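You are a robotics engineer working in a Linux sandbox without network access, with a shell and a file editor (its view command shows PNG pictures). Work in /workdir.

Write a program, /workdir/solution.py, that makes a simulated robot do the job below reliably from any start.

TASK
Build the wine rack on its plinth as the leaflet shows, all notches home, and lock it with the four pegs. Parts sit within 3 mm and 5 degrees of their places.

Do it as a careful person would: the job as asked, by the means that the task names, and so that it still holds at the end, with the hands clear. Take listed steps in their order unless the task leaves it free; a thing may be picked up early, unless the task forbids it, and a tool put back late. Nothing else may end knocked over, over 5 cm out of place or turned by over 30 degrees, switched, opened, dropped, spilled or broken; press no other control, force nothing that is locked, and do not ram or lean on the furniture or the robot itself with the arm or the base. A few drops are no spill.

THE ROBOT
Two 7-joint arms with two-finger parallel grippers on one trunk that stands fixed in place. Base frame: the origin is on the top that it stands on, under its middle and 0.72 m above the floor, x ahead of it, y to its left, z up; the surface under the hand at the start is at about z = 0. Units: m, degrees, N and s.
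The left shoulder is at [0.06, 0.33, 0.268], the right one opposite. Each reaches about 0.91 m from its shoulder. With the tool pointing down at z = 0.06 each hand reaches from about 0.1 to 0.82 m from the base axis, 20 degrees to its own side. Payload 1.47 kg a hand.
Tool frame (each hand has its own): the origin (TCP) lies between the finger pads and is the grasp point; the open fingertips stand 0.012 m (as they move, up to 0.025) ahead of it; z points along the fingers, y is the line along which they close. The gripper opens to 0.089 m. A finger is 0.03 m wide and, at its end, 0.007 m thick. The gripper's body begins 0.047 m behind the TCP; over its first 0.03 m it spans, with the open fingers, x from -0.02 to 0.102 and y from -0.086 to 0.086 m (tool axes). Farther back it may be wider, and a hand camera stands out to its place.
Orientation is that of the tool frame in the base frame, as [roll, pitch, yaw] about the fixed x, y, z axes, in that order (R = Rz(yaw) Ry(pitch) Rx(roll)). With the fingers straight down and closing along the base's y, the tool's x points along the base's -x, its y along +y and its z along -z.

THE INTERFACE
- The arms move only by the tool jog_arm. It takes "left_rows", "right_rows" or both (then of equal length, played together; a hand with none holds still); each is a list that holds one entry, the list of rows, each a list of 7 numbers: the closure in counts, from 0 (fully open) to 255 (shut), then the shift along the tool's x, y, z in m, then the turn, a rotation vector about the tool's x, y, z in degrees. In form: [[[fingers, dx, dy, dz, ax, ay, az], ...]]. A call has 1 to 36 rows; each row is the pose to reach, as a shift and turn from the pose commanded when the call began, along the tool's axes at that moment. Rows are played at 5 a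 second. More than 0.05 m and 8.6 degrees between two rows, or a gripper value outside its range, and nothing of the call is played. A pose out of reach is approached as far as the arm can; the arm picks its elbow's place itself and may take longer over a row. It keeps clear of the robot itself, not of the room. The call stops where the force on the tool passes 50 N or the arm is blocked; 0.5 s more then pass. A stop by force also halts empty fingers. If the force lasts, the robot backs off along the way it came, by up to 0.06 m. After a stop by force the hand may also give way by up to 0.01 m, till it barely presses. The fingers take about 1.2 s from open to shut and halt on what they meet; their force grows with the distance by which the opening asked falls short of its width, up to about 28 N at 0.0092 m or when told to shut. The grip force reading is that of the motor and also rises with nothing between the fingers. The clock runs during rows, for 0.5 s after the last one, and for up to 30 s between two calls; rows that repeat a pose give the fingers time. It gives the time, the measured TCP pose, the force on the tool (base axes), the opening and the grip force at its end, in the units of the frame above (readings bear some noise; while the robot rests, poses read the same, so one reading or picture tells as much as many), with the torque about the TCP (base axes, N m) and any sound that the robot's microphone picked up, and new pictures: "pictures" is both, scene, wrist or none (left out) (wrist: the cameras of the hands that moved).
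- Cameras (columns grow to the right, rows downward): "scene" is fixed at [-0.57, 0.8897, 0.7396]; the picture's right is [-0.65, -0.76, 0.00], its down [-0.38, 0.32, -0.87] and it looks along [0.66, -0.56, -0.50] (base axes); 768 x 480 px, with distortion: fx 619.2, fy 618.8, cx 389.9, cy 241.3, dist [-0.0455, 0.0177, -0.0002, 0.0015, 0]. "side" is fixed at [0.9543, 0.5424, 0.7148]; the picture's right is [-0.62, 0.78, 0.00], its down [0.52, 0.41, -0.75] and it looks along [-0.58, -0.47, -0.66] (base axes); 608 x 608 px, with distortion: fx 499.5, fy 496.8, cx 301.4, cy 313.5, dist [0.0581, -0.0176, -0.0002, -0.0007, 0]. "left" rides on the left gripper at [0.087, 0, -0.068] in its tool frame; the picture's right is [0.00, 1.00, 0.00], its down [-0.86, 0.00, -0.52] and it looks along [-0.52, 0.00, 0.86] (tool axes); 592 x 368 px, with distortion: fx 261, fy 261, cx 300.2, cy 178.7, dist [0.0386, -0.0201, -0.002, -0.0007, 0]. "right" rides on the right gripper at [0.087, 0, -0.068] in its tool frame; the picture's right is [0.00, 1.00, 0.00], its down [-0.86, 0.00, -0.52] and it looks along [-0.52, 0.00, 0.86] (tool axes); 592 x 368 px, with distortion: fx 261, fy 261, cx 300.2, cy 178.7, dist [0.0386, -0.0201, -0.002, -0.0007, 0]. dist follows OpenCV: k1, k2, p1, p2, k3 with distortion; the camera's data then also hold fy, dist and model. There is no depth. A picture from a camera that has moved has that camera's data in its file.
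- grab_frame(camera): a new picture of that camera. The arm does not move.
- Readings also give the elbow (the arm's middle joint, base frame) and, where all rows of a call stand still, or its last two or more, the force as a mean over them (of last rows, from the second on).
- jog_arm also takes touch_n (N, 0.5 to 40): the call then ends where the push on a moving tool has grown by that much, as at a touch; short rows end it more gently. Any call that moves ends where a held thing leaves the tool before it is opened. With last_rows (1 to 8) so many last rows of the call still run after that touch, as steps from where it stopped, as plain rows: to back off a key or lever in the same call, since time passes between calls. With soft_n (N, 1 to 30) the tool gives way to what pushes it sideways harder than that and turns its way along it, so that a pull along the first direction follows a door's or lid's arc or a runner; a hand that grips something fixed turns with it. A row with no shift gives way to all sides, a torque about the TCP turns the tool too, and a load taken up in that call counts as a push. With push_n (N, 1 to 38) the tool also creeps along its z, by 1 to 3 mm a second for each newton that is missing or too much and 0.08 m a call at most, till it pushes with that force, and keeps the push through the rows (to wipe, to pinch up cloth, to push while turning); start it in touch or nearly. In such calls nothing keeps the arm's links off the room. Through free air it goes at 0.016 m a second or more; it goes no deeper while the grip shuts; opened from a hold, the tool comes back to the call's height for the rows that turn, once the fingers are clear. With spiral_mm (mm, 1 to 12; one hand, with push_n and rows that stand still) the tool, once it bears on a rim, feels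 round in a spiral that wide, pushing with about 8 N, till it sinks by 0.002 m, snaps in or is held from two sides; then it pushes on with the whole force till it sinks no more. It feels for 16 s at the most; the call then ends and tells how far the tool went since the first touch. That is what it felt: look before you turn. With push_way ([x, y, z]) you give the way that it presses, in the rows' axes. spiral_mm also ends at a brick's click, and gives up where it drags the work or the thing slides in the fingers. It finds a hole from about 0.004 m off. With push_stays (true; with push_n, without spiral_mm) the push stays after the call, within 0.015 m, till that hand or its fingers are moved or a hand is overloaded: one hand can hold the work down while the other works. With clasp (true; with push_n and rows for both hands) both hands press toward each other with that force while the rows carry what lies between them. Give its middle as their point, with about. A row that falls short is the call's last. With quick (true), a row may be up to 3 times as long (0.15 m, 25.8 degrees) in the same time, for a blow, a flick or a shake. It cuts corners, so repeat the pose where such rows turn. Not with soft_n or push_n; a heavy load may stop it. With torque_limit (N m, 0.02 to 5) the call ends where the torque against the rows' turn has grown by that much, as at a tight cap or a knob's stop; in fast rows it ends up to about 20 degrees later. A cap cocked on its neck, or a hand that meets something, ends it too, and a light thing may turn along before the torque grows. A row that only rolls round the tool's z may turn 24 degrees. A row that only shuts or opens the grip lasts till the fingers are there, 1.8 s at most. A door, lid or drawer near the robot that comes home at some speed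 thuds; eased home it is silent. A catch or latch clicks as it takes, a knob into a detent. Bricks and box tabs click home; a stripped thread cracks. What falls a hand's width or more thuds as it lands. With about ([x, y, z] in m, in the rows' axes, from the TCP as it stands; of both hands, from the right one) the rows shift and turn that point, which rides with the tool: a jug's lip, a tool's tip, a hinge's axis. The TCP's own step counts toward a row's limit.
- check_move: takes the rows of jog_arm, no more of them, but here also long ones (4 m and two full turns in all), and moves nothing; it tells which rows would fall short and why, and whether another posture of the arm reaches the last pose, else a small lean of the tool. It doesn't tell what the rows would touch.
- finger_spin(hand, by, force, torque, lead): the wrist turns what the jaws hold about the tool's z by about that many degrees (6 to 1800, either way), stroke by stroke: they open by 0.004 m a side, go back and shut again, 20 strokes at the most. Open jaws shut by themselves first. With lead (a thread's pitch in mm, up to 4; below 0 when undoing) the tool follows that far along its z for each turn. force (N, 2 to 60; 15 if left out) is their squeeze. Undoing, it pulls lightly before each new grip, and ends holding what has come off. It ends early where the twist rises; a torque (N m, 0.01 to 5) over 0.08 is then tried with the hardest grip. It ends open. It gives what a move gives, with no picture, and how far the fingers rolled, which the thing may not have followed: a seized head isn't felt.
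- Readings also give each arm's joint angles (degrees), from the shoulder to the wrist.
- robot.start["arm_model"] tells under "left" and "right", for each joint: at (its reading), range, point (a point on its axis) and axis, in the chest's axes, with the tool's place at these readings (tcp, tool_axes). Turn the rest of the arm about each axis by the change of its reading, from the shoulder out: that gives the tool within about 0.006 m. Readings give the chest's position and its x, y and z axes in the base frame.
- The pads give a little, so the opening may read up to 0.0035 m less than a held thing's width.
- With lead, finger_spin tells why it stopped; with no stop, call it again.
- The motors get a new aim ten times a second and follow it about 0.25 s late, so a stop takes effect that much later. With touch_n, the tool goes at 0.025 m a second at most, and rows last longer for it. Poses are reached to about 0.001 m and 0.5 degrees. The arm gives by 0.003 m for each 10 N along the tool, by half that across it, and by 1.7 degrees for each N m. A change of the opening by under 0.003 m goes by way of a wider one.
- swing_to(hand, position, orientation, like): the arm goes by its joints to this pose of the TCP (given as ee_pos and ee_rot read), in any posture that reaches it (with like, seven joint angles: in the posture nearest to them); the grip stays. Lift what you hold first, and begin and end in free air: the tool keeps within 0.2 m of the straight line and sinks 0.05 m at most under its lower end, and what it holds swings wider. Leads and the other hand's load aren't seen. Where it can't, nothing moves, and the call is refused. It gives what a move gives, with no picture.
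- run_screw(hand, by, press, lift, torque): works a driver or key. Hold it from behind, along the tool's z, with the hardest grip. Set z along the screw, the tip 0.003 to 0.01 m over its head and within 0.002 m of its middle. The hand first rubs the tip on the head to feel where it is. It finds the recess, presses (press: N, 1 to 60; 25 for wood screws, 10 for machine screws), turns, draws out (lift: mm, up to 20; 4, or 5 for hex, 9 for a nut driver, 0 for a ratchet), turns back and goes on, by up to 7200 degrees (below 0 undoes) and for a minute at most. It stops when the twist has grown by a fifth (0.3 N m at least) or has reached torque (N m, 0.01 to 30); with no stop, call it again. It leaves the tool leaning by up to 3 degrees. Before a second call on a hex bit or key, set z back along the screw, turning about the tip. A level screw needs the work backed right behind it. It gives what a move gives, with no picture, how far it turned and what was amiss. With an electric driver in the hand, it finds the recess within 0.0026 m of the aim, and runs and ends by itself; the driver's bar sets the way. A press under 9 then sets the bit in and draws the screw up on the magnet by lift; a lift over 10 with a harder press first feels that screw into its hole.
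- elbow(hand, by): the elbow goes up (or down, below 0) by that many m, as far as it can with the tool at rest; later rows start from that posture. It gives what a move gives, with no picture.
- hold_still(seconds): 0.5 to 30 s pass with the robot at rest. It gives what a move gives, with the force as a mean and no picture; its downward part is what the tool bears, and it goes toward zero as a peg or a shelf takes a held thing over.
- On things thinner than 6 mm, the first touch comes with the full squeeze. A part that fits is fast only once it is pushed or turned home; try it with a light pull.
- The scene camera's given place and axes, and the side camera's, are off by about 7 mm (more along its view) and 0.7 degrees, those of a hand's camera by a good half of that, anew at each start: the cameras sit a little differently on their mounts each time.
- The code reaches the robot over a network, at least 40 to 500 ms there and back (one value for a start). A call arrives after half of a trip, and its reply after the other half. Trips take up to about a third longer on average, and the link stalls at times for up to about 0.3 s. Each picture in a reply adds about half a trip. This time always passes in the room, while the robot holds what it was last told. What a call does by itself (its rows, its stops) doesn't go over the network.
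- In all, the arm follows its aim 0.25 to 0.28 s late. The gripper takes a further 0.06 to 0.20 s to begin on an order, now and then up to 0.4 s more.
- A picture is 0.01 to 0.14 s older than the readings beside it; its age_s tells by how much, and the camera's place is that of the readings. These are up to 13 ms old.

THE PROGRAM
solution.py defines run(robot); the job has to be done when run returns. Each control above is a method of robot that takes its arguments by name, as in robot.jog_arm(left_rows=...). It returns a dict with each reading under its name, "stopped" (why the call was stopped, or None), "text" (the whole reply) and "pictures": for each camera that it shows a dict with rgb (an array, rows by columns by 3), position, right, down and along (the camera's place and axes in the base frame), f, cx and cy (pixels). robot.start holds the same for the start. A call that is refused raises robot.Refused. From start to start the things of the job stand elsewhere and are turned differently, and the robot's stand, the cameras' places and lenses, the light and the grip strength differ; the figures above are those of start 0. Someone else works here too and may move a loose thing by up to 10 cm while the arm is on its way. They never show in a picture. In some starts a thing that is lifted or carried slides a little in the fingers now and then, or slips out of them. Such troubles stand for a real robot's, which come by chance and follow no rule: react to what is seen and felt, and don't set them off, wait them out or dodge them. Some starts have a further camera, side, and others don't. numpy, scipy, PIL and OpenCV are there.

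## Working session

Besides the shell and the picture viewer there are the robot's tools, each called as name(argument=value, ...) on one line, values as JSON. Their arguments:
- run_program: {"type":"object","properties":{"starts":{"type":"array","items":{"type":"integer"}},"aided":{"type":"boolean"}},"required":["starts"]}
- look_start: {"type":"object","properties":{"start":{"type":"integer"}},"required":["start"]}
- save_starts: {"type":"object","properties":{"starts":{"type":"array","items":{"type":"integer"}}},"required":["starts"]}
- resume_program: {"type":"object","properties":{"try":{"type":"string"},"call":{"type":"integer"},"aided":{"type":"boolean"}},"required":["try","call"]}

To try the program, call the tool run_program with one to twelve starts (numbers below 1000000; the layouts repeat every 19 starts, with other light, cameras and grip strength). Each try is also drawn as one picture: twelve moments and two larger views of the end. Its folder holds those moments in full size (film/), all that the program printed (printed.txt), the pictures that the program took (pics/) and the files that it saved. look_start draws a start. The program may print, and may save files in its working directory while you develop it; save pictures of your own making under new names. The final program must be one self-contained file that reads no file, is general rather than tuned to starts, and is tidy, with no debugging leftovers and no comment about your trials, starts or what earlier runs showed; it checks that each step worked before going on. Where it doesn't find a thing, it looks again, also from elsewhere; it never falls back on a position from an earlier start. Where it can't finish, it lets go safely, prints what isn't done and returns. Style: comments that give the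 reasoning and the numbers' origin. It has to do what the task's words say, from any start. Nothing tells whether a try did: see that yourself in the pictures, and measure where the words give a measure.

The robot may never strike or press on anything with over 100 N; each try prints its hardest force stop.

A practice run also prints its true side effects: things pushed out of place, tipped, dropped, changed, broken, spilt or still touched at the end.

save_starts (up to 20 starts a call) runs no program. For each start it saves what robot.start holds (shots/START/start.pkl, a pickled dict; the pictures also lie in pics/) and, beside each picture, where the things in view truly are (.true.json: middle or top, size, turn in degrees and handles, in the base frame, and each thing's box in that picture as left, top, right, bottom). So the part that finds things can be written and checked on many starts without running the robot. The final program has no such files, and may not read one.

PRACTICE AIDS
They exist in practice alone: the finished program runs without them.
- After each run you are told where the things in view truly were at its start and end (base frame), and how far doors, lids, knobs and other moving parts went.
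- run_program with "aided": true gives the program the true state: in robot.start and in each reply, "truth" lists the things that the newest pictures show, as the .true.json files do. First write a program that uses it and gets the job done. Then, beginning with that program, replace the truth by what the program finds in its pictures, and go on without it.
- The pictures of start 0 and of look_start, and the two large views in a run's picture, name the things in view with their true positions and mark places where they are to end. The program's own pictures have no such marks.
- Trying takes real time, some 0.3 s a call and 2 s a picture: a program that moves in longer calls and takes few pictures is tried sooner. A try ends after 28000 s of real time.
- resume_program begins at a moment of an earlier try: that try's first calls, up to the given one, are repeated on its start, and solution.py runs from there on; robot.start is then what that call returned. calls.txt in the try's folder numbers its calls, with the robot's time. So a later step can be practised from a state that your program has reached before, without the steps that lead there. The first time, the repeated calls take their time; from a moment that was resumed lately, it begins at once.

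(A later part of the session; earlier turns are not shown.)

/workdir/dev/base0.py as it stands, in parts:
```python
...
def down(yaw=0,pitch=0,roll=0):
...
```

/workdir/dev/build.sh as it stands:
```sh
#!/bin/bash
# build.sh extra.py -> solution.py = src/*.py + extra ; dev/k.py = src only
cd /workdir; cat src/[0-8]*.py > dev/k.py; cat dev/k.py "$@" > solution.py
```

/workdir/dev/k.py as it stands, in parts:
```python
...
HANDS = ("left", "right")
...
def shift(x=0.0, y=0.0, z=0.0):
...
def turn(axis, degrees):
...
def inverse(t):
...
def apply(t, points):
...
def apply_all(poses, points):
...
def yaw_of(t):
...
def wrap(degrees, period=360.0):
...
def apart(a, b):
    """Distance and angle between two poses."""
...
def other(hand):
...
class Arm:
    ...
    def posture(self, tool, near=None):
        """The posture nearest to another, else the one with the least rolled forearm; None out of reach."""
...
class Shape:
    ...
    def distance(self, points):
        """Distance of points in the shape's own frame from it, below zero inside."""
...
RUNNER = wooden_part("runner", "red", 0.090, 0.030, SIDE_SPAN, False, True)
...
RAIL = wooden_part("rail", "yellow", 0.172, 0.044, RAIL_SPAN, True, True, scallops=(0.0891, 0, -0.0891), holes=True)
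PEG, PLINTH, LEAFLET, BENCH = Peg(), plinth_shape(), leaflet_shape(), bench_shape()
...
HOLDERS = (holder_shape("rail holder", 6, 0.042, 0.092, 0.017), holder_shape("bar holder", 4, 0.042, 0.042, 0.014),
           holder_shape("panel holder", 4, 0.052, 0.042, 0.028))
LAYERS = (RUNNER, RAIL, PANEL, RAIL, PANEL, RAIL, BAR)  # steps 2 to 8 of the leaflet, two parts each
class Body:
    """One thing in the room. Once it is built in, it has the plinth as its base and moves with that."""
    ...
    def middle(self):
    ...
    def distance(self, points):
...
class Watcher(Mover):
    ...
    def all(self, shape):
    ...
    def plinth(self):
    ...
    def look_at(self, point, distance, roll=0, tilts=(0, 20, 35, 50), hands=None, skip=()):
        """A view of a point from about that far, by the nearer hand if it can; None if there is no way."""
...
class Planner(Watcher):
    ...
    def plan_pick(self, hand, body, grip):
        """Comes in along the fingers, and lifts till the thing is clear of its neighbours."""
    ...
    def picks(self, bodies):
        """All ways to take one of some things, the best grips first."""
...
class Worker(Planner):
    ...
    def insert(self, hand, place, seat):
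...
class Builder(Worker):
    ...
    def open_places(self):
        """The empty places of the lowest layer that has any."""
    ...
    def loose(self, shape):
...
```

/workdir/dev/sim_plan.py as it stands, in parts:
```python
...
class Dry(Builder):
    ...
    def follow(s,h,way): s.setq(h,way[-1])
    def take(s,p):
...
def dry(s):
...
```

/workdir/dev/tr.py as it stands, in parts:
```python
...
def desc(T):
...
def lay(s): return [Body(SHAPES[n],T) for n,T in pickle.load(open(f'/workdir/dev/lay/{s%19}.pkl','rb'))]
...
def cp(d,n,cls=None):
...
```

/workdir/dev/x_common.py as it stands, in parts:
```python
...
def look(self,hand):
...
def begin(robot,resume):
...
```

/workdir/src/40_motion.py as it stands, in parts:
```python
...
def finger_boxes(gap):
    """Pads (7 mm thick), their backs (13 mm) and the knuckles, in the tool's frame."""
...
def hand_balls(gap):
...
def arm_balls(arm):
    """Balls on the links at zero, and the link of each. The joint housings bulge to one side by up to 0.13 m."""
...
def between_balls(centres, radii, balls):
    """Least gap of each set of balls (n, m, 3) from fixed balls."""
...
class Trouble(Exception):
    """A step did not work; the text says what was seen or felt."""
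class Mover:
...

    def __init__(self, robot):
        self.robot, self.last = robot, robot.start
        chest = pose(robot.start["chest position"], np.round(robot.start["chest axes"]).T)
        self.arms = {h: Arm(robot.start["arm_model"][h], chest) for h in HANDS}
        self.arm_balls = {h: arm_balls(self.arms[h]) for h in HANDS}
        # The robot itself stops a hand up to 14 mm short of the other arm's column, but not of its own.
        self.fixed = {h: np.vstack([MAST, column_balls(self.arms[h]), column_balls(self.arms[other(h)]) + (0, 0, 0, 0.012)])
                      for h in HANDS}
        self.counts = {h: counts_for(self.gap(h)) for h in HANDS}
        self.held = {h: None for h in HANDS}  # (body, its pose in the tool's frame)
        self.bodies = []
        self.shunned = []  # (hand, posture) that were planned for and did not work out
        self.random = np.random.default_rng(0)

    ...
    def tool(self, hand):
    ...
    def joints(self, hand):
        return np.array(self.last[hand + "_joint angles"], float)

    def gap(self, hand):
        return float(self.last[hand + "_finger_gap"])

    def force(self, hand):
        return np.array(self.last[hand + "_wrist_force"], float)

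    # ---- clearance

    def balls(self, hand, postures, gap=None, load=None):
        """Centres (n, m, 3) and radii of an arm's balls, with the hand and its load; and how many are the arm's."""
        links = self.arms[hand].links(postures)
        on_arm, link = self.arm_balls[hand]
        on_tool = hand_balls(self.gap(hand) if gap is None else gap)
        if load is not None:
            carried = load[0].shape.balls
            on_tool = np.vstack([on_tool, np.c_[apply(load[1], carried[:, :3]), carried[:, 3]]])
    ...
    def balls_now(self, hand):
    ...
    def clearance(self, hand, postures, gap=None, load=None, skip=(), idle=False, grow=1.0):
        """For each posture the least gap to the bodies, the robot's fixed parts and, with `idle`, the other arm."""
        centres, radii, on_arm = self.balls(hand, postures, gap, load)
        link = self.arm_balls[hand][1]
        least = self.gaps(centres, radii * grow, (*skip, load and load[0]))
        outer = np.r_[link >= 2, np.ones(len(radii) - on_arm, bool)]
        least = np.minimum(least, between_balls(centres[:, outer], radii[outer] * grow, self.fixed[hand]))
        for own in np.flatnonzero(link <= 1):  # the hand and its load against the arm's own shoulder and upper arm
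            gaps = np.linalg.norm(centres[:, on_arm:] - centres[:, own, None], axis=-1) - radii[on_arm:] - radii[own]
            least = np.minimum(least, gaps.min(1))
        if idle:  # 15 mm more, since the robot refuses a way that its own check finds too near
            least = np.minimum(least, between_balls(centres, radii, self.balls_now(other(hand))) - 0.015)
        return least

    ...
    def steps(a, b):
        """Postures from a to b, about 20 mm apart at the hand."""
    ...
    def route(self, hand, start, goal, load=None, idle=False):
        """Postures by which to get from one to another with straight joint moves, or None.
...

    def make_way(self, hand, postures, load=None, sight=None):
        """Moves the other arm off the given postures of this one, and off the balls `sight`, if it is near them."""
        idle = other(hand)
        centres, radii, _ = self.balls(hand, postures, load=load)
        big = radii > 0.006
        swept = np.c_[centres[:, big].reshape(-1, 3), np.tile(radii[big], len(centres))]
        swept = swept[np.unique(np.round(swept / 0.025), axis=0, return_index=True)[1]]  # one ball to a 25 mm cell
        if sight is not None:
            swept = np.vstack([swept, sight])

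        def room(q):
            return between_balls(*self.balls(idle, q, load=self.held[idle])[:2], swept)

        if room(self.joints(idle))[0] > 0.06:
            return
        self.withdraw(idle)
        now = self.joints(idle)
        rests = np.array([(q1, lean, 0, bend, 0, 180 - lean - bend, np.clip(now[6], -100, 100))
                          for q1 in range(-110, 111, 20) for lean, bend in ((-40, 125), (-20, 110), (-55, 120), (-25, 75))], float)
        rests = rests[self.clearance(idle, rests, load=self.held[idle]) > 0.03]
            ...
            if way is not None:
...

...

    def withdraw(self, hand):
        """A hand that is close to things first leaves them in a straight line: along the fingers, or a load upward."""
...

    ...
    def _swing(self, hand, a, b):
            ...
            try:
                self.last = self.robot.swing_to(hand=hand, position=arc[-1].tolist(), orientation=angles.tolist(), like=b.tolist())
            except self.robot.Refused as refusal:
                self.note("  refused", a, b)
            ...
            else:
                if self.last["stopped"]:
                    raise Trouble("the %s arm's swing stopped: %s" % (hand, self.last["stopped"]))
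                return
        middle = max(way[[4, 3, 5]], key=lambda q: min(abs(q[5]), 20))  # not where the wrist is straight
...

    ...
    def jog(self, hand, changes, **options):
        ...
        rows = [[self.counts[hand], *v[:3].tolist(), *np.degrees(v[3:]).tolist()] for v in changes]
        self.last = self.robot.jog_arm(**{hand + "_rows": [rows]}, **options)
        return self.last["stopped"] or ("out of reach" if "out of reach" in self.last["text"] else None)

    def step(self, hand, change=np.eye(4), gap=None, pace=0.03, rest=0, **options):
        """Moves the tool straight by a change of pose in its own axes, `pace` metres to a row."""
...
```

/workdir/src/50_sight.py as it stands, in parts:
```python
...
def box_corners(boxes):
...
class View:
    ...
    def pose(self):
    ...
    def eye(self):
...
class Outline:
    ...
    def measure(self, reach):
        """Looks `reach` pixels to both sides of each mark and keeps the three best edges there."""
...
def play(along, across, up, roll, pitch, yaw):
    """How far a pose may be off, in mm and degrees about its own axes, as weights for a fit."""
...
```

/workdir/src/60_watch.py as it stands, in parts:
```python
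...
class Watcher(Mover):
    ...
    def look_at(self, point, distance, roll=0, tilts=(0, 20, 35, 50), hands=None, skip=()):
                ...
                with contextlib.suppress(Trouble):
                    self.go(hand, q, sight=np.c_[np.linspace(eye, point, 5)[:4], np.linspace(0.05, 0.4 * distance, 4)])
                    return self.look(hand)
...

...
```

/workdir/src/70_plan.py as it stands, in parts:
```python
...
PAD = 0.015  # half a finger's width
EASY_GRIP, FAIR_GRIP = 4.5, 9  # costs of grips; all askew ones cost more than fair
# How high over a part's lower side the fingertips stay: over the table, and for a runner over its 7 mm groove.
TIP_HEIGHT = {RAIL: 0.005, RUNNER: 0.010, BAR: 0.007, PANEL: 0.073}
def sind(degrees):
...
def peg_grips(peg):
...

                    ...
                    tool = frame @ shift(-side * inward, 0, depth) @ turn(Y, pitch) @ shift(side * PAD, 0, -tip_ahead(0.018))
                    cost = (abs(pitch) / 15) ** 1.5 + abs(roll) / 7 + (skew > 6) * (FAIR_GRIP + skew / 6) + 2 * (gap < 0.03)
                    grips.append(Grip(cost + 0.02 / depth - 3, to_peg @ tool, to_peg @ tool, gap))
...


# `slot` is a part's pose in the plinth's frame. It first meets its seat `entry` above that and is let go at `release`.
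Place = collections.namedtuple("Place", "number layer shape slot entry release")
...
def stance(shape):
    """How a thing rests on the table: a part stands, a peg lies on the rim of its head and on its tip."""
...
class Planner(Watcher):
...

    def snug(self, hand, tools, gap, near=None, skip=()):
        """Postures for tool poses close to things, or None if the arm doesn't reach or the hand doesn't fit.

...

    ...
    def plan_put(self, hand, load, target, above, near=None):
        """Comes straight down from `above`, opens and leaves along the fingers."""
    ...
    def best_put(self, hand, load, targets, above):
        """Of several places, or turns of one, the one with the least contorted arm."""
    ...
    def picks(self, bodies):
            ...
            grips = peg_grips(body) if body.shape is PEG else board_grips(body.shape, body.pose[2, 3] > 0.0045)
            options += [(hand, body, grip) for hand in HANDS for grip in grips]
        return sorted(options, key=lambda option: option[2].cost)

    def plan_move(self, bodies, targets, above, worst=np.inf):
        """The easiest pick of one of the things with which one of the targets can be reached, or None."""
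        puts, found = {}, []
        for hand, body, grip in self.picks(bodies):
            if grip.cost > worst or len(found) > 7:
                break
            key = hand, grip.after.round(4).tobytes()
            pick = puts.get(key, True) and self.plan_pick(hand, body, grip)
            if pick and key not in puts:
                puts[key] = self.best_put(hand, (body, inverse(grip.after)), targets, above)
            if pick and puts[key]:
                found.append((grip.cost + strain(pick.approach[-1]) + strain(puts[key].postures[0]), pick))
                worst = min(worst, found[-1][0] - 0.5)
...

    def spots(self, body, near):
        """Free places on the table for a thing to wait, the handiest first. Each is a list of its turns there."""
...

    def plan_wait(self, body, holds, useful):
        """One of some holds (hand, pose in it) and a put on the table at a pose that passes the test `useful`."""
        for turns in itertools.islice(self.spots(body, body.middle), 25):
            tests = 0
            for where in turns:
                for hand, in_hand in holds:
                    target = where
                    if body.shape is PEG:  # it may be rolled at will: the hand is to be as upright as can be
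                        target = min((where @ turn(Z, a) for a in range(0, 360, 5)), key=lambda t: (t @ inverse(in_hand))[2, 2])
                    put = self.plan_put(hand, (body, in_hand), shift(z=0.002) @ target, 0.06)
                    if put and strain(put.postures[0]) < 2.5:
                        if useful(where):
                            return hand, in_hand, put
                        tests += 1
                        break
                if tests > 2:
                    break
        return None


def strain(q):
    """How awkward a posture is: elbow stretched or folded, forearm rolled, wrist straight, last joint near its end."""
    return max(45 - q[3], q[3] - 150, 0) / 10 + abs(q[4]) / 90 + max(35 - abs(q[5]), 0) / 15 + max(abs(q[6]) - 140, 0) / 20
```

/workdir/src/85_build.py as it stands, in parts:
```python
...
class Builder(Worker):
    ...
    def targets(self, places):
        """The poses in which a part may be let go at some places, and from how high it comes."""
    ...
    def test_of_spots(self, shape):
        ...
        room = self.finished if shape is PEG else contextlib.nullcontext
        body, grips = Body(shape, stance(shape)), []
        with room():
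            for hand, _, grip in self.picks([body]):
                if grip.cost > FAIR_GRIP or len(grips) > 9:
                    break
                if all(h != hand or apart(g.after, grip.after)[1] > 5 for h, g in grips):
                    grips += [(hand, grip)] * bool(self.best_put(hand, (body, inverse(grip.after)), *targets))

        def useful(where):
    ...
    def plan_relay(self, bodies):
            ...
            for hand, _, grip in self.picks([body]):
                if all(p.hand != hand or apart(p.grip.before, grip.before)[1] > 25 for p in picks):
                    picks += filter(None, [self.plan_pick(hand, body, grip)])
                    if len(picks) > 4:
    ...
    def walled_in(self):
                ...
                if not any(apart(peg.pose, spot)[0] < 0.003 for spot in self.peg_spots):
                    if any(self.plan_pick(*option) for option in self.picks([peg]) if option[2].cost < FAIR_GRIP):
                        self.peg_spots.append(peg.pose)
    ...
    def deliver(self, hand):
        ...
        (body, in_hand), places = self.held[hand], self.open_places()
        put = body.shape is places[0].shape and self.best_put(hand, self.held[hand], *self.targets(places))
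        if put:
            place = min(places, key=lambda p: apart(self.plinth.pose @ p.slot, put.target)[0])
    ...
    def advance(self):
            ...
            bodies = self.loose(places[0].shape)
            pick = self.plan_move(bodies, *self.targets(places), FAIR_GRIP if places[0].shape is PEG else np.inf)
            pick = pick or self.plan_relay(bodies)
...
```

```bash
cd /workdir && ls runs/015_start4/cp | head -3; cat > /tmp/a.py <<'E'
import sys; sys.path.insert(0,'/workdir/dev')
from tr import *
np.set_printoptions(precision=3,suppress=True,linewidth=200)
n=int(sorted(os.listdir('runs/015_start4/cp'))[0][:3]); w=cp('015_start4',n)
b=min(w.all(RAIL),key=lambda b:b.middle[0]); print(desc(b.pose))
H=w.all(HOLDERS[0])[0]
xs=np.arange(-172,173,2)/1000
for x in xs:
    P=apply(b.pose,[(x,y,z) for y in np.linspace(-.007,.007,5) for z in np.linspace(0,.02,11)]); ins=b.distance(P)<1e-6
    d=H.distance(P[ins]).min()
    if d<-0.0004: print('%.0f:%.1f'%(x*1000,d*1000),end=' ')
print()
seen=set()
for h,bb,g in w.picks([b]):
    x=round(g.after[0,3],2)
    if x>0.07 and (h,x) not in seen and w.plan_pick(h,b,g): seen.add((h,x)); print(h,'%.1f'%g.cost,desc(g.before))
# overlaps in the other layouts
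for s in range(19):
    B=lay(s)
    for b in B:
        if b.shape in LAYERS:
            P=apply(b.pose,[(x,y,z) for x in np.arange(-172,173,2)/1000 for y in np.linspace(-.007,.007,3) for z in np.linspace(0,.03,11)]); P=P[b.distance(P)<1e-6]; P=P[P[:,2]>0.009]
            for o in B:
                if o is not b and o.shape is not BENCH and o.distance(P).min()<0.0002: print(s,b,desc(b.pose),o.shape.name,'%.1f'%(o.distance(P).min()*1000)) if o.shape not in HOLDERS or abs(wrap(yaw_of(b.pose)-yaw_of(o.pose),90))>1.5 else 0
E
python /tmp/a.py
```

```text
044.pkl
054.pkl
069.pkl
(202.8 284.4 6.6 | 1.32 -0.01 84.86)

left 8.9 (99.3 -1.7 34.3 | 173.44 -23.86 -177.34)
left 9.7 (135.2 -0.0 40.0 | 180.00 -24.00 180.00)
left 9.9 (94.3 -3.8 35.2 | 167.74 -11.73 -177.47)
right 12.7 (106.4 0.0 38.9 | 180.00 -48.00 0.00)
left 13.9 (130.2 -2.0 38.4 | 167.74 -11.73 -177.47)
right 14.6 (78.9 -3.6 35.5 | -166.90 -23.44 -5.29)
left 16.7 (106.4 -1.2 38.8 | -162.38 -46.63 -13.00)
1 top bar at (0.599, 0.466, 0.023) (599.0 465.8 5.5 | 0.44 0.01 90.06) peg -0.4
4 rail at (0.203, 0.284, 0.029) (202.9 284.4 6.8 | 1.40 -0.07 84.82) rail holder -0.2
```

```bash
cd /workdir && cat > dev/x_exp.py <<'E'
RESUME=('015_start4',44)
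def run(robot):
    w=begin(robot,RESUME); np.set_printoptions(precision=2,suppress=True,linewidth=200)
    b=min(w.all(RAIL),key=lambda b:b.middle[0])
    pick=next(p for p in (w.plan_pick(h,b,g) for h,_,g in w.picks([b]) if g.after[0,3]>0.12) if p)
    w.take(pick._replace(rise=0.0005*Z)); h=pick.hand; T0=w.tool(h)
    for i in range(14):
        st=w.step(h,pose(w.tool(h)[:3,:3].T@Z*0.003),pace=0.001,rest=2)
        print(i,st,(w.tool(h)-T0)[:3,3]*1000,w.force(h),w.last[h+'_ft_torque'],w.gap(h),w.last.get('sound'))
        if abs(w.force(h)).max()>40 or st: break
    vs=[w.look_at(apply(b.pose,(0.05,0,0.02)),0.3,hands=['right'],tilts=(50,35),skip=[b]),w.look(h)]
    w.measure(b,vs,play(5,3,5,2,8,2),12); print(desc(b.pose))
E
dev/build.sh dev/x_common.py dev/x_exp.py
```

```text
(no output)
```

resume_program(try="015_start4", call=44)

```text
start 4: the program ran to its end; ended at 187 s after 30 calls; force stops 0; side effects: slot rail1 a is still touched; picture: runs/017_start4/film.png
truly, at the start (base frame, m): rack plinth middle [0.464, -0.048, 0.011], turned -28.0 degrees; notched runner middle [0.475, -0.527, 0.015], turned 163.0 degrees; notched runner middle [0.094, -0.243, 0.015], turned -168.0 degrees; scalloped rail middle [0.204, 0.284, 0.029], turned -95.0 degrees; scalloped rail middle [0.266, 0.34, 0.028], turned -90.0 degrees; side panel middle [0.469, -0.287, 0.059], turned 0.0 degrees; side panel middle [0.469, -0.339, 0.059], turned 0.0 degrees; scalloped rail middle [0.308, 0.34, 0.028], turned -90.0 degrees; scalloped rail middle [0.35, 0.34, 0.028], turned -90.0 degrees; side panel middle [0.469, -0.391, 0.059], turned 0.0 degrees; side panel middle [0.469, -0.443, 0.059], turned 0.0 degrees; scalloped rail middle [0.392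, 0.34, 0.028], turned -90.0 degrees; scalloped rail middle [0.434, 0.34, 0.028], turned -90.0 degrees; dark top bar middle [0.3, -0.365, 0.023], turned -90.0 degrees; dark top bar middle [0.196, -0.496, 0.017], turned -30.0 degrees; locking peg middle [0.479, 0.172, 0.007], turned -22.0 degrees
truly, at the end (base frame, m): rack plinth middle [0.464, -0.048, 0.011], turned -28.0 degrees; notched runner middle [0.475, -0.527, 0.015], turned 163.0 degrees; notched runner middle [0.094, -0.243, 0.015], turned -168.0 degrees; scalloped rail middle [0.118, 0.179, 0.351], turned -130.0 degrees; scalloped rail middle [0.266, 0.34, 0.028], turned -90.0 degrees; side panel middle [0.469, -0.287, 0.059], turned 0.0 degrees; side panel middle [0.469, -0.339, 0.059], turned 0.0 degrees; scalloped rail middle [0.308, 0.34, 0.028], turned -90.0 degrees; scalloped rail middle [0.35, 0.34, 0.028], turned -90.0 degrees; side panel middle [0.469, -0.391, 0.059], turned 0.0 degrees; side panel middle [0.469, -0.443, 0.059], turned 0.0 degrees; scalloped rail middle [0.392, 0.34, 0.028], turned -90.0 degrees; scalloped rail middle [0.434, 0.34, 0.028], turned -90.0 degrees; dark top bar middle [0.3, -0.365, 0.023], turned -90.0 degrees; dark top bar middle [0.196, -0.496, 0.017], turned -30.0 degrees; locking peg middle [0.479, 0.172, 0.007], turned -22.0 degrees
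0 None [ 0.3 -0.1  0.1] [  6.5   2.1 -10.5] [-0.01, -0.26, -0.29] 0.0141 None
1 None [ 0.5 -0.7  2.6] [  7.4   2.2 -14. ] [0.14, -0.33, -0.41] 0.0141 None
2 None [ 0.8 -1.1  6.3] [ 10.8  -0.1 -13.1] [0.08, -0.4, -0.4] 0.0144 None
3 None [ 0.8 -1.   7.9] [ 10.8  -2.  -14.2] [0.05, -0.48, -0.39] 0.0144 None
4 None [ 1.2 -1.1 11.2] [ 11.3  -1.2 -13.6] [0.02, -0.52, -0.45] 0.0149 None
5 None [ 1.4 -1.2 14.3] [  9.2  -0.7 -12.5] [0.01, -0.45, -0.4] 0.0149 None
6 None [ 0.9 -1.4 17.6] [ 10.5  -1.  -11.4] [0.01, -0.51, -0.38] 0.0152 None
7 None [ 0.1 -1.7 20.6] [10.3 -5.  -9.2] [-0.69, -0.35, -0.31] 0.0155 None
8 None [ 0.4 -1.9 25.7] [ 5.7 -4.2 -3.6] [-0.11, -0.36, -0.28] 0.0155 None
9 None [-0.1 -1.8 28.3] [ 6.5 -5.7 -3.5] [-0.15, -0.37, -0.29] 0.0155 None
10 None [-0.1 -1.  31.9] [-1.   0.2 -0.7] [0.11, 0.01, -0.02] 0.0139 None
11 None [-0.2 -1.  35.5] [-0.3  0.7 -0.4] [0.09, 0.01, 0.01] 0.0139 None
12 None [-0.5 -0.4 38.8] [ 0.8  0.1 -0.3] [0.16, 0.01, 0.02] 0.0139 None
13 None [-0.4 -0.3 41.2] [-0.3 -0.7 -0.3] [0.13, -0.03, 0.0] 0.0139 None
(115.1 175.2 354.9 | -0.08 -24.01 50.08)
```

```bash
cd /workdir && cat > dev/sub.py <<'E'
def sub(f,a,b):
    f='/workdir/src/'+f if not f.startswith('dev') else '/workdir/'+f
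    s=open(f).read(); assert s.count(a)==1,(f,a,s.count(a)); open(f,'w').write(s.replace(a,b))
def between(f,a,b,new):
    f='/workdir/src/'+f if not f.startswith('dev') else '/workdir/'+f
    s=open(f).read(); assert s.count(a)==1,(f,a,s.count(a)); i=s.index(a); j=s.index(b,i+1) if b else len(s); open(f,'w').write(s[:i]+new+s[j:])
E
cat > /tmp/e.py <<'E'
import sys; sys.path.insert(0,'/workdir/dev')
from sub import *
f='40_motion.py'
sub(f,'''        self.bodies = []
''','''        self.bodies, self.lost = [], []  # a lost thing keeps the pose where it was last known
''')
sub(f,'''    # ---- clearance
''','''    def record(self, reply):
        """Keeps a call's readings, and breaks off the step if they show that a load is gone."""
        self.last = reply
        for hand, load in self.held.items():
            if load and (self.gap(hand) < 0.004 or "%s hand): the held thing left" % hand in (reply["stopped"] or "")):
                load[0].pose, self.held[hand] = self.tool(hand) @ load[1], None
                self.lose(load[0])
                raise Trouble("the %s slipped out of the %s hand" % (load[0], hand))

    def lose(self, body):
        self.bodies.remove(body)
        self.lost.append(body)

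    # ---- clearance
''')
sub(f,'''        if idle:  # 15 mm more, since the robot refuses a way that its own check finds too near
            least = np.minimum(least, between_balls(centres, radii, self.balls_now(other(hand))) - 0.015)''',
'''        if idle:  # 8 mm more, since the robot refuses a way that its own check finds too near
            least = np.minimum(least, between_balls(centres, radii, self.balls_now(other(hand))) - 0.008)''')
between(f,'    def make_way(self','    def withdraw(self','''    def retire(self, hand, balls):
        """Takes an arm to a drawn-in or raised posture that is well clear of some balls, on its own side if it can."""
        self.withdraw(hand)
        now, load = self.joints(hand), self.held[hand]
        bends = [(-40, 125), (-20, 110), (-55, 120), (-25, 75)] + [(-30, 45)] * (load is None)
        rests = np.array([(q1, lean, 0, bend, 0, min(180 - lean - bend, 130), np.clip(now[6], -100, 100))
                          for q1 in range(-110, 71, 20) for lean, bend in bends], float)
        rests = rests[self.clearance(hand, rests, load=load, idle=True) > 0.025]
        centres, radii, _ = self.balls(hand, rests, load=load)
        shoulder = (self.arm_balls[hand][1] < 2).sum()  # this can only turn, so it is judged apart from the rest
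        room = np.minimum(between_balls(centres[:, :shoulder], radii[:shoulder], balls), 0.05)
        room += np.minimum(between_balls(centres[:, shoulder:], radii[shoulder:], balls), 0.16)
        for rest in rests[np.argsort(abs(rests - now).sum(1) / 4000 + np.maximum(rests[:, 0], 0) / 2000 - room)][:4]:
            way = self.route(hand, now, rest, load, idle=True)
            if way is not None:
                return self.follow(hand, way)
        return None

    def clear_way(self, hand, goal, then, sight):
        """A route to a posture, with the other arm taken off it, off the postures `then` and off the balls `sight`."""
        load, idle = self.held[hand], other(hand)
        way = self.route(hand, self.joints(hand), goal, load)
        if way is None:
            return None
        postures = np.vstack([goal, *then] + [self.steps(a, b)[::2] for a, b in zip(way, way[1:])])
        centres, radii, _ = self.balls(hand, postures, load=load)
        big = radii > 0.006
        swept = np.c_[centres[:, big].reshape(-1, 3), np.tile(radii[big], len(centres))]
        swept = swept[np.unique(np.round(swept / 0.025), axis=0, return_index=True)[1]]  # one ball to a 25 mm cell
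        swept = np.vstack([swept, *sight])
        if between_balls(*self.balls(idle, self.joints(idle), load=self.held[idle])[:2], swept)[0] < 0.06:
            self.retire(idle, swept)
        room = between_balls(centres, radii, self.balls_now(idle))
        if room[:len(then) + 1].min() < 0.012:
            return None
        return way if room.min() > 0.03 else self.route(hand, self.joints(hand), goal, load, idle=True)

    def go(self, hand, goal, then=(), sight=(), yields=True):
        """Takes an arm to a posture. If the other arm `yields`, it makes way for that and the postures in `then`."""
        self.withdraw(hand)
        if yields:
            way = self.clear_way(hand, goal, then, sight)
            if way is None:  # this arm may be what hems the other in, or be in a corner itself
                self.retire(hand, self.balls_now(other(hand)))
                way = self.clear_way(hand, goal, then, sight)
        else:
            way = self.route(hand, self.joints(hand), goal, self.held[hand], idle=True)
        if way is None:
            self.shunned.append((hand, goal))
            raise Trouble("no free way for the %s arm" % hand)
        self.follow(hand, way)

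''')
sub(f,'''                self.last = self.robot.swing_to(hand=hand, position=arc[-1].tolist(), orientation=angles.tolist(), like=b.tolist())
''','''                reply = self.robot.swing_to(hand=hand, position=arc[-1].tolist(), orientation=angles.tolist(), like=b.tolist())
''')
sub(f,'''                if self.last["stopped"]:
                    raise Trouble("the %s arm's swing stopped: %s" % (hand, self.last["stopped"]))
''','''                self.record(reply)
                if reply["stopped"]:
                    raise Trouble("the %s arm's swing stopped: %s" % (hand, reply["stopped"]))
''')
sub(f,'''        self.last = self.robot.jog_arm(**{hand + "_rows": [rows]}, **options)
''','''        self.record(self.robot.jog_arm(**{hand + "_rows": [rows]}, **options))
''')
f='70_plan.py'
sub(f,'''EASY_GRIP, FAIR_GRIP = 4.5, 9  # costs of grips; all askew ones cost more than fair
''','')
sub(f,'''(skew > 6) * (FAIR_GRIP + skew / 6)''','''(skew > 6) * (9 + skew / 6)''')
sub(f,'''# `slot` is a part's pose''','''def firm(shape, hold):
    """Whether a hold (the tool's pose in the thing's frame) will do for building in, and not just for carrying."""
    if shape is PEG:
        return abs(hold[2, 1]) < sind(8)
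    return abs(hold[0, 3]) < 0.11  # from farther out, the arm's half degree moves a rail's far notch by over 2 mm


# `slot` is a part's pose''')
sub(f,'''            options += [(hand, body, grip) for hand in HANDS for grip in grips]
        return sorted(options, key=lambda option: option[2].cost)
''','''            if body in self.caught:  # pulled from anywhere else, it would only tilt and jam harder
                grips = [g._replace(cost=g.cost + 5 + 200 * abs(g.after[0, 3] - self.caught[body])) for g in grips]
            options += [(hand, body, grip) for hand in HANDS for grip in grips]
        return sorted(options, key=lambda option: option[2].cost)
''')
sub(f,'''    def snug(self,''','''    def __init__(self, robot):
        super().__init__(robot)
        self.caught = {}  # parts that held on when lifted, and where along them

    def snug(self,''')
sub(f,'''    def plan_move(self, bodies, targets, above, worst=np.inf):''','''    def plan_move(self, bodies, targets, above):''')
sub(f,'''        puts, found = {}, []
        for hand, body, grip in self.picks(bodies):
            if grip.cost > worst or len(found) > 7:
                break
            key = hand, grip.after.round(4).tobytes()
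            pick = puts.get(key, True) and self.plan_pick(hand, body, grip)
''','''        puts, found, worst = {}, [], np.inf
        for hand, body, grip in self.picks([body for body in bodies if body not in self.caught]):
            if grip.cost > worst or len(found) > 7:
                break
            key = hand, grip.after.round(4).tobytes()
            pick = puts.get(key, True) and firm(body.shape, grip.after) and self.plan_pick(hand, body, grip)
''')
between(f,'    def plan_wait(self','def strain(q)','''    def plan_wait(self, body, holds, useful):
        """One of some holds (hand, pose in it) and a put on the table at a pose that passes the test `useful`."""
        for turns in itertools.islice(self.spots(body, body.middle), 25):
            tests = 0
            for where in turns:
                for hand, in_hand in holds:
                    put = self.plan_put(hand, (body, in_hand), laid(body.shape, where, in_hand), 0.06)
                    if put and strain(put.postures[0]) < 2.5:
                        if useful(where):
                            return hand, in_hand, put
                        tests += 1
                        break
                if tests > 2:
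                    break
        return None


def laid(shape, where, in_hand):
    """The pose in which a thing is let go to rest at `where`: 2 mm higher, or as much as keeps the pads off the table.

    A peg may be rolled at will, so the hand is made as upright as can be."""
    if shape is not PEG:
        return shift(z=0.002) @ where
    target = min((where @ turn(Z, a) for a in range(0, 360, 5)), key=lambda t: (t @ inverse(in_hand))[2, 2])
    lowest = apply(target @ inverse(in_hand), box_corners(finger_boxes(0.034)[:2]))[..., 2].min()
    return shift(z=np.clip(0.003 - lowest, 0.002, 0.015)) @ target


''')
f='85_build.py'
sub(f,'''                if grip.cost > FAIR_GRIP or len(grips) > 9:
                    break
                if all(h != hand or apart(g.after, grip.after)[1] > 5 for h, g in grips):
                    grips += [(hand, grip)] * bool(self.best_put(hand, (body, inverse(grip.after)), *targets))
''','''                key = hand, grip.after.round(4).tobytes()
                if firm(shape, grip.after) and key not in tried and len(grips) < 10:
                    if all(h != hand or apart(g.after, grip.after)[1] > 5 for h, g in grips):
                        tried.add(key)
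                        grips += [(hand, grip)] * bool(self.best_put(hand, (body, inverse(grip.after)), *targets))
''')
sub(f,"        body, grips = Body(shape, stance(shape)), []\n","        body, grips, tried = Body(shape, stance(shape)), [], set()\n")
sub(f,'''                if all(p.hand != hand or apart(p.grip.before, grip.before)[1] > 25 for p in picks):
''','''                upright = laid(body.shape, stance(body.shape), inverse(grip.after)) @ grip.after
                if upright[2, 2] < -0.55 and all(p.hand != hand or apart(p.grip.before, grip.before)[1] > 25 for p in picks):
''')
sub(f,"if option[2].cost < FAIR_GRIP)","if firm(PEG, option[2].after))")
sub(f,"        put = body.shape is places[0].shape and self.best_put(hand, self.held[hand], *self.targets(places))\n",
"        ready = body.shape is places[0].shape and firm(body.shape, inverse(in_hand))\n        put = ready and self.best_put(hand, self.held[hand], *self.targets(places))\n")
sub(f,"self.plan_move(bodies, *self.targets(places), FAIR_GRIP if places[0].shape is PEG else np.inf)","self.plan_move(bodies, *self.targets(places))")
sub('60_watch.py',"sight=np.c_[np.linspace(eye, point, 5)[:4], np.linspace(0.05, 0.4 * distance, 4)])","sight=np.c_[np.linspace(eye, point, 5)[:4], np.linspace(0.05, 0.4 * distance, 4)])")
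sub('70_plan.py','''    target = min((where @ turn(Z, a) for a in range(0, 360, 5)), key=lambda t: (t @ inverse(in_hand))[2, 2])
''','''    down, fingers = -where[2, :3], in_hand[2, :3]  # both in the peg's axes
    target = where @ turn(Z, math.degrees(math.atan2(down[1], down[0]) - math.atan2(fingers[1], fingers[0])))
''')
E
python /tmp/e.py; dev/build.sh dev/x_common.py dev/x_build.py; (timeout 560 python dev/sim_plan.py 10 1 12 14 > /tmp/s1.txt 2>&1 &) ; timeout 560 python dev/sim_plan.py 13 16 15 17 > /tmp/s2.txt 2>&1; sleep 5; cat /tmp/s1.txt /tmp/s2.txt
```

```text
10 1 103s Ur2/28,22 {8s} [no way to bring a runner to its place] {41s} [no way to bring a runner to its place] {29s} [no way to bring a runner to its place] {23s}
1 18 53s gl2>(0.28,0.54) Ul2/28,30 Ul2/28,33 Rl2/29,35 Rr2/29,35 Pl1/30,46 Pl1/29,35 Rr2/29,35 Rr2/29,35 Pl1/29,35 Pl1/30,46 Rr2/29,35 Rr6/38,59 Bl4/29,35 Bl7/29,41 gl0/38,36 {10s} gr0/30,38 gl1/30,43 gl1/30,43
12 18 62s gl0 {8s}>(0.24,0.06) gl0>(0.27,0.02) Ul2/28,33 Ul2/28,33 Rl2/29,41 Rr2/30,50 Pl1/29,35 Pl1/29,35 Rr2/29,35 Rr2/29,35 Pl1/29,35 Pl1/29,35 Rr2/29,35 Rr10/29,35 Bl1/29,35 Bl4/29,35 gr0/30,38 gr1/31,52 gl1/48,31 gl2/31,48
13 18 62s gr1>(0.12,0.07) Ul2/28,33 Ul4/29,55 Rl2/30,46 Rl2/30,46 Pr1/29,35 Pl1/29,35 Rl2/29,35 Rl2/30,46 Pl1/29,35 Pl4/29,35 Rl2/29,35 Rl2/30,46 Bl2/29,35 Bl2/29,35 gr0/30,38 gl0/30,39 gr1/40,66 gr1/30,38
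16 18 45s gl2>(0.24,0.14) gl23>(0.29,0.18) gl4>(0.24,0.22) Ul2/29,44 Ul2/28,33 Rr2/30,50 Rr2/30,46 Pl1/29,35 Pl1/29,35 Rr2/28,24 Rr2/29,35 Pl1/29,35 Pl1/29,35 Rr2/29,35 Rr4/29,35 Bl1/29,35 Bl10/29,35 gr0/30,38 gr0/30,38 gr0/30,43 gl0/31,52
15 18 84s Ur2/36,38 Ur12 {19s}/28,33 Rr2/29,35 Rr2/29,35 Pr1/29,35 Pr1/30,46 Rr2/29,35 Rr2/29,35 Pr1/29,35 Pr1/30,46 Rr2/29,35 Rl3/29,35 Br2/29,41 Br3/29,35 gl0/30,38 gl3/30,42 gr4/30,37 gr4/30,38
17 18 64s gl19 {12s}>(0.18,-0.02) Ur2/28,33 Ur3/28,33 Rr2/29,51 Rr2/30,46 Pr1/29,35 Pr1/30,50 Rr2/30,46 Rr2/29,35 Pr1/29,35 Pr1/30,50 Rr2/29,35 Rr2/29,35 Br1/29,35 Br1/29,41 gr1/30,38 gr1/49,40 gr2/31,48 gl1 {10s}>(0.15,-0.02) gr0/38,52
```

```bash
cd /workdir && pkill -f sim_plan; cat > /tmp/a.py <<'E'
import sys; sys.path.insert(0,'/workdir/dev')
from sim_plan import *
np.set_printoptions(precision=1,suppress=True,linewidth=200)
w=dry(10); pl=w.open_places(); T,above=w.targets(pl); print([desc(t) for t in T],desc(w.bench.pose),desc(w.plinth.pose), [desc(b.pose) for b in w.loose(RUNNER)])
print('slot in bench',desc(inverse(w.bench.pose)@T[0]))
b=Body(RUNNER,np.eye(4)); seen=set()
for h,_,g in w.picks([b]):
    key=h,g.after.round(4).tobytes()
    if key in seen or abs(g.after[0,3])>0.02 or g.cost>8: continue
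    seen.add(key)
    for t in T:
        at=t@g.after; qs=w.arms[h].postures(at)
        if not len(qs): continue
        hb=hand_balls(0.022); ce=apply_all([at],hb[:,:3]); d=w.bench.distance(ce[0])-hb[:,3]
        print(h,desc(g.after),'hand-bench %.1f'%(d.min()*1000),hb[d.argmin()]*1000,'arm',w.clearance(h,qs,0.022)*1000)
E
python /tmp/a.py | head -30;  (timeout 560 python dev/sim_plan.py 14 18 5 9 > /tmp/s1.txt 2>&1 &)
```

```text
['(682.7 -151.3 12.7 | 0.00 -0.03 86.64)', '(682.7 -151.3 12.7 | -0.00 0.03 -93.36)'] (336.0 -150.2 -0.1 | -0.00 -0.06 -89.98) (535.0 -142.6 -0.3 | 0.03 0.00 -3.36) ['(171.2 -263.6 -0.2 | -0.66 -0.00 -0.47)']
slot in bench (1.3 346.8 12.8 | 0.00 -0.08 176.62)
right (0.0 0.0 35.1 | 180.00 0.00 0.00) hand-bench -22.3 [  0.   48.6 -45.   18. ] arm [-22.3]
right (0.0 0.0 35.1 | 180.00 0.00 0.00) hand-bench -22.3 [  0.  -48.6 -45.   18. ] arm [-22.2]
right (0.0 0.0 35.1 | 180.00 0.00 180.00) hand-bench -22.3 [  0.  -48.6 -45.   18. ] arm [-22.2]
right (0.0 0.0 35.1 | 180.00 0.00 180.00) hand-bench -22.3 [  0.   48.6 -45.   18. ] arm [-22.3]
right (-16.0 0.0 35.1 | 180.00 0.00 0.00) hand-bench -21.3 [  0.   48.6 -45.   18. ] arm [-21.3]
right (-16.0 0.0 35.1 | 180.00 0.00 0.00) hand-bench -23.2 [  0.  -48.6 -45.   18. ] arm [-23.1]
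right (-16.0 0.0 35.1 | 180.00 0.00 180.00) hand-bench -21.3 [  0.  -48.6 -45.   18. ] arm [-21.2]
right (-16.0 0.0 35.1 | 180.00 0.00 180.00) hand-bench -23.2 [  0.   48.6 -45.   18. ] arm [-23.2]
right (16.0 0.0 35.1 | 180.00 0.00 0.00) hand-bench -23.2 [  0.   48.6 -45.   18. ] arm [-23.2]
right (16.0 0.0 35.1 | 180.00 0.00 0.00) hand-bench -21.3 [  0.  -48.6 -45.   18. ] arm [-21.2]
right (16.0 0.0 35.1 | 180.00 0.00 180.00) hand-bench -23.2 [  0.  -48.6 -45.   18. ] arm [-23.1]
right (16.0 0.0 35.1 | 180.00 0.00 180.00) hand-bench -21.3 [  0.   48.6 -45.   18. ] arm [-21.3]
right (-5.2 0.0 37.6 | 180.00 -12.00 0.00) hand-bench -21.4 [  0.   48.6 -45.   18. ] arm [-21.4]
right (-5.2 0.0 37.6 | 180.00 -12.00 0.00) hand-bench -23.1 [  0.  -48.6 -45.   18. ] arm [-23.]
right (5.2 -0.0 37.6 | 180.00 -12.00 180.00) hand-bench -23.1 [  0.  -48.6 -45.   18. ] arm [-23.]
right (5.2 -0.0 37.6 | 180.00 -12.00 180.00) hand-bench -21.4 [  0.   48.6 -45.   18. ] arm [-21.4]
right (-10.8 -0.0 37.6 | 180.00 -12.00 180.00) hand-bench -22.2 [  0.  -48.6 -45.   18. ] arm [-22.1]
right (-10.8 -0.0 37.6 | 180.00 -12.00 180.00) hand-bench -22.4 [  0.   48.6 -45.   18. ] arm [-22.3]
right (10.8 0.0 37.6 | 180.00 -12.00 0.00) hand-bench -22.4 [  0.   48.6 -45.   18. ] arm [-22.3]
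right (10.8 0.0 37.6 | 180.00 -12.00 0.00) hand-bench -22.2 [  0.  -48.6 -45.   18. ] arm [-22.1]
right (5.2 0.0 37.6 | 180.00 12.00 0.00) hand-bench -23.1 [  0.   48.6 -45.   18. ] arm [-23.1]
right (5.2 0.0 37.6 | 180.00 12.00 0.00) hand-bench -21.4 [  0.  -48.6 -45.   18. ] arm [-21.3]
right (-5.2 0.0 37.6 | 180.00 12.00 180.00) hand-bench -21.4 [  0.  -48.6 -45.   18. ] arm [-21.3]
right (-5.2 0.0 37.6 | 180.00 12.00 180.00) hand-bench -23.1 [  0.   48.6 -45.   18. ] arm [-23.1]
right (-10.2 0.0 39.0 | 180.00 -24.00 0.00) hand-bench -20.6 [  0.   48.6 -45.   18. ] arm [-20.6]
right (-10.2 0.0 39.0 | 180.00 -24.00 0.00) hand-bench -23.9 [  0.  -48.6 -45.   18. ] arm [-23.9]
right (10.2 -0.0 39.0 | 180.00 -24.00 180.00) hand-bench -23.9 [  0.  -48.6 -45.   18. ] arm [-23.9]
right (10.2 -0.0 39.0 | 180.00 -24.00 180.00) hand-bench -20.6 [  0.   48.6 -45.   18. ] arm [-20.6]
```

```bash
cd /workdir; wc -l src/*.py dev/*.py; cat /tmp/s1.txt | tail -40
```

```text
    85 src/10_math.py
    91 src/20_kin.py
   208 src/30_shapes.py
   382 src/40_motion.py
   316 src/50_sight.py
   151 src/55_find.py
   202 src/60_watch.py
   258 src/70_plan.py
   172 src/80_work.py
   111 src/85_build.py
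    38 dev/ba0.py
    27 dev/base0.py
    33 dev/base1.py
    34 dev/cal.py
    10 dev/chk_pegs.py
    13 dev/chk_survey.py
     8 dev/draw.py
  1976 dev/k.py
    22 dev/kin0.py
    18 dev/mast.py
    21 dev/ortho.py
    21 dev/plan_all.py
    13 dev/plan_pegs.py
    13 dev/refresh_lay.py
    11 dev/sheet.py
    42 dev/sim_plan.py
     6 dev/sub.py
   162 dev/tr.py
    24 dev/why.py
     9 dev/x_build.py
    71 dev/x_common.py
    12 dev/x_exp.py
     8 dev/x_survey.py
  4568 total
14 18 40s Ul2/28,22 Ul2/28,39 Rl2/29,35 Rr2/29,35 Pl1/29,35 Pl1/29,41 Rr2/29,35 Rr2/29,35 Pl1/30,46 Pl1/29,35 Rr2/29,35 Rl2/29,35 Bl2/29,35 Bl9/29,41 gr0/30,38 gr0/30,38 gr7/30,37 gr1>(0.55,-0.08) gl0/30,43
```

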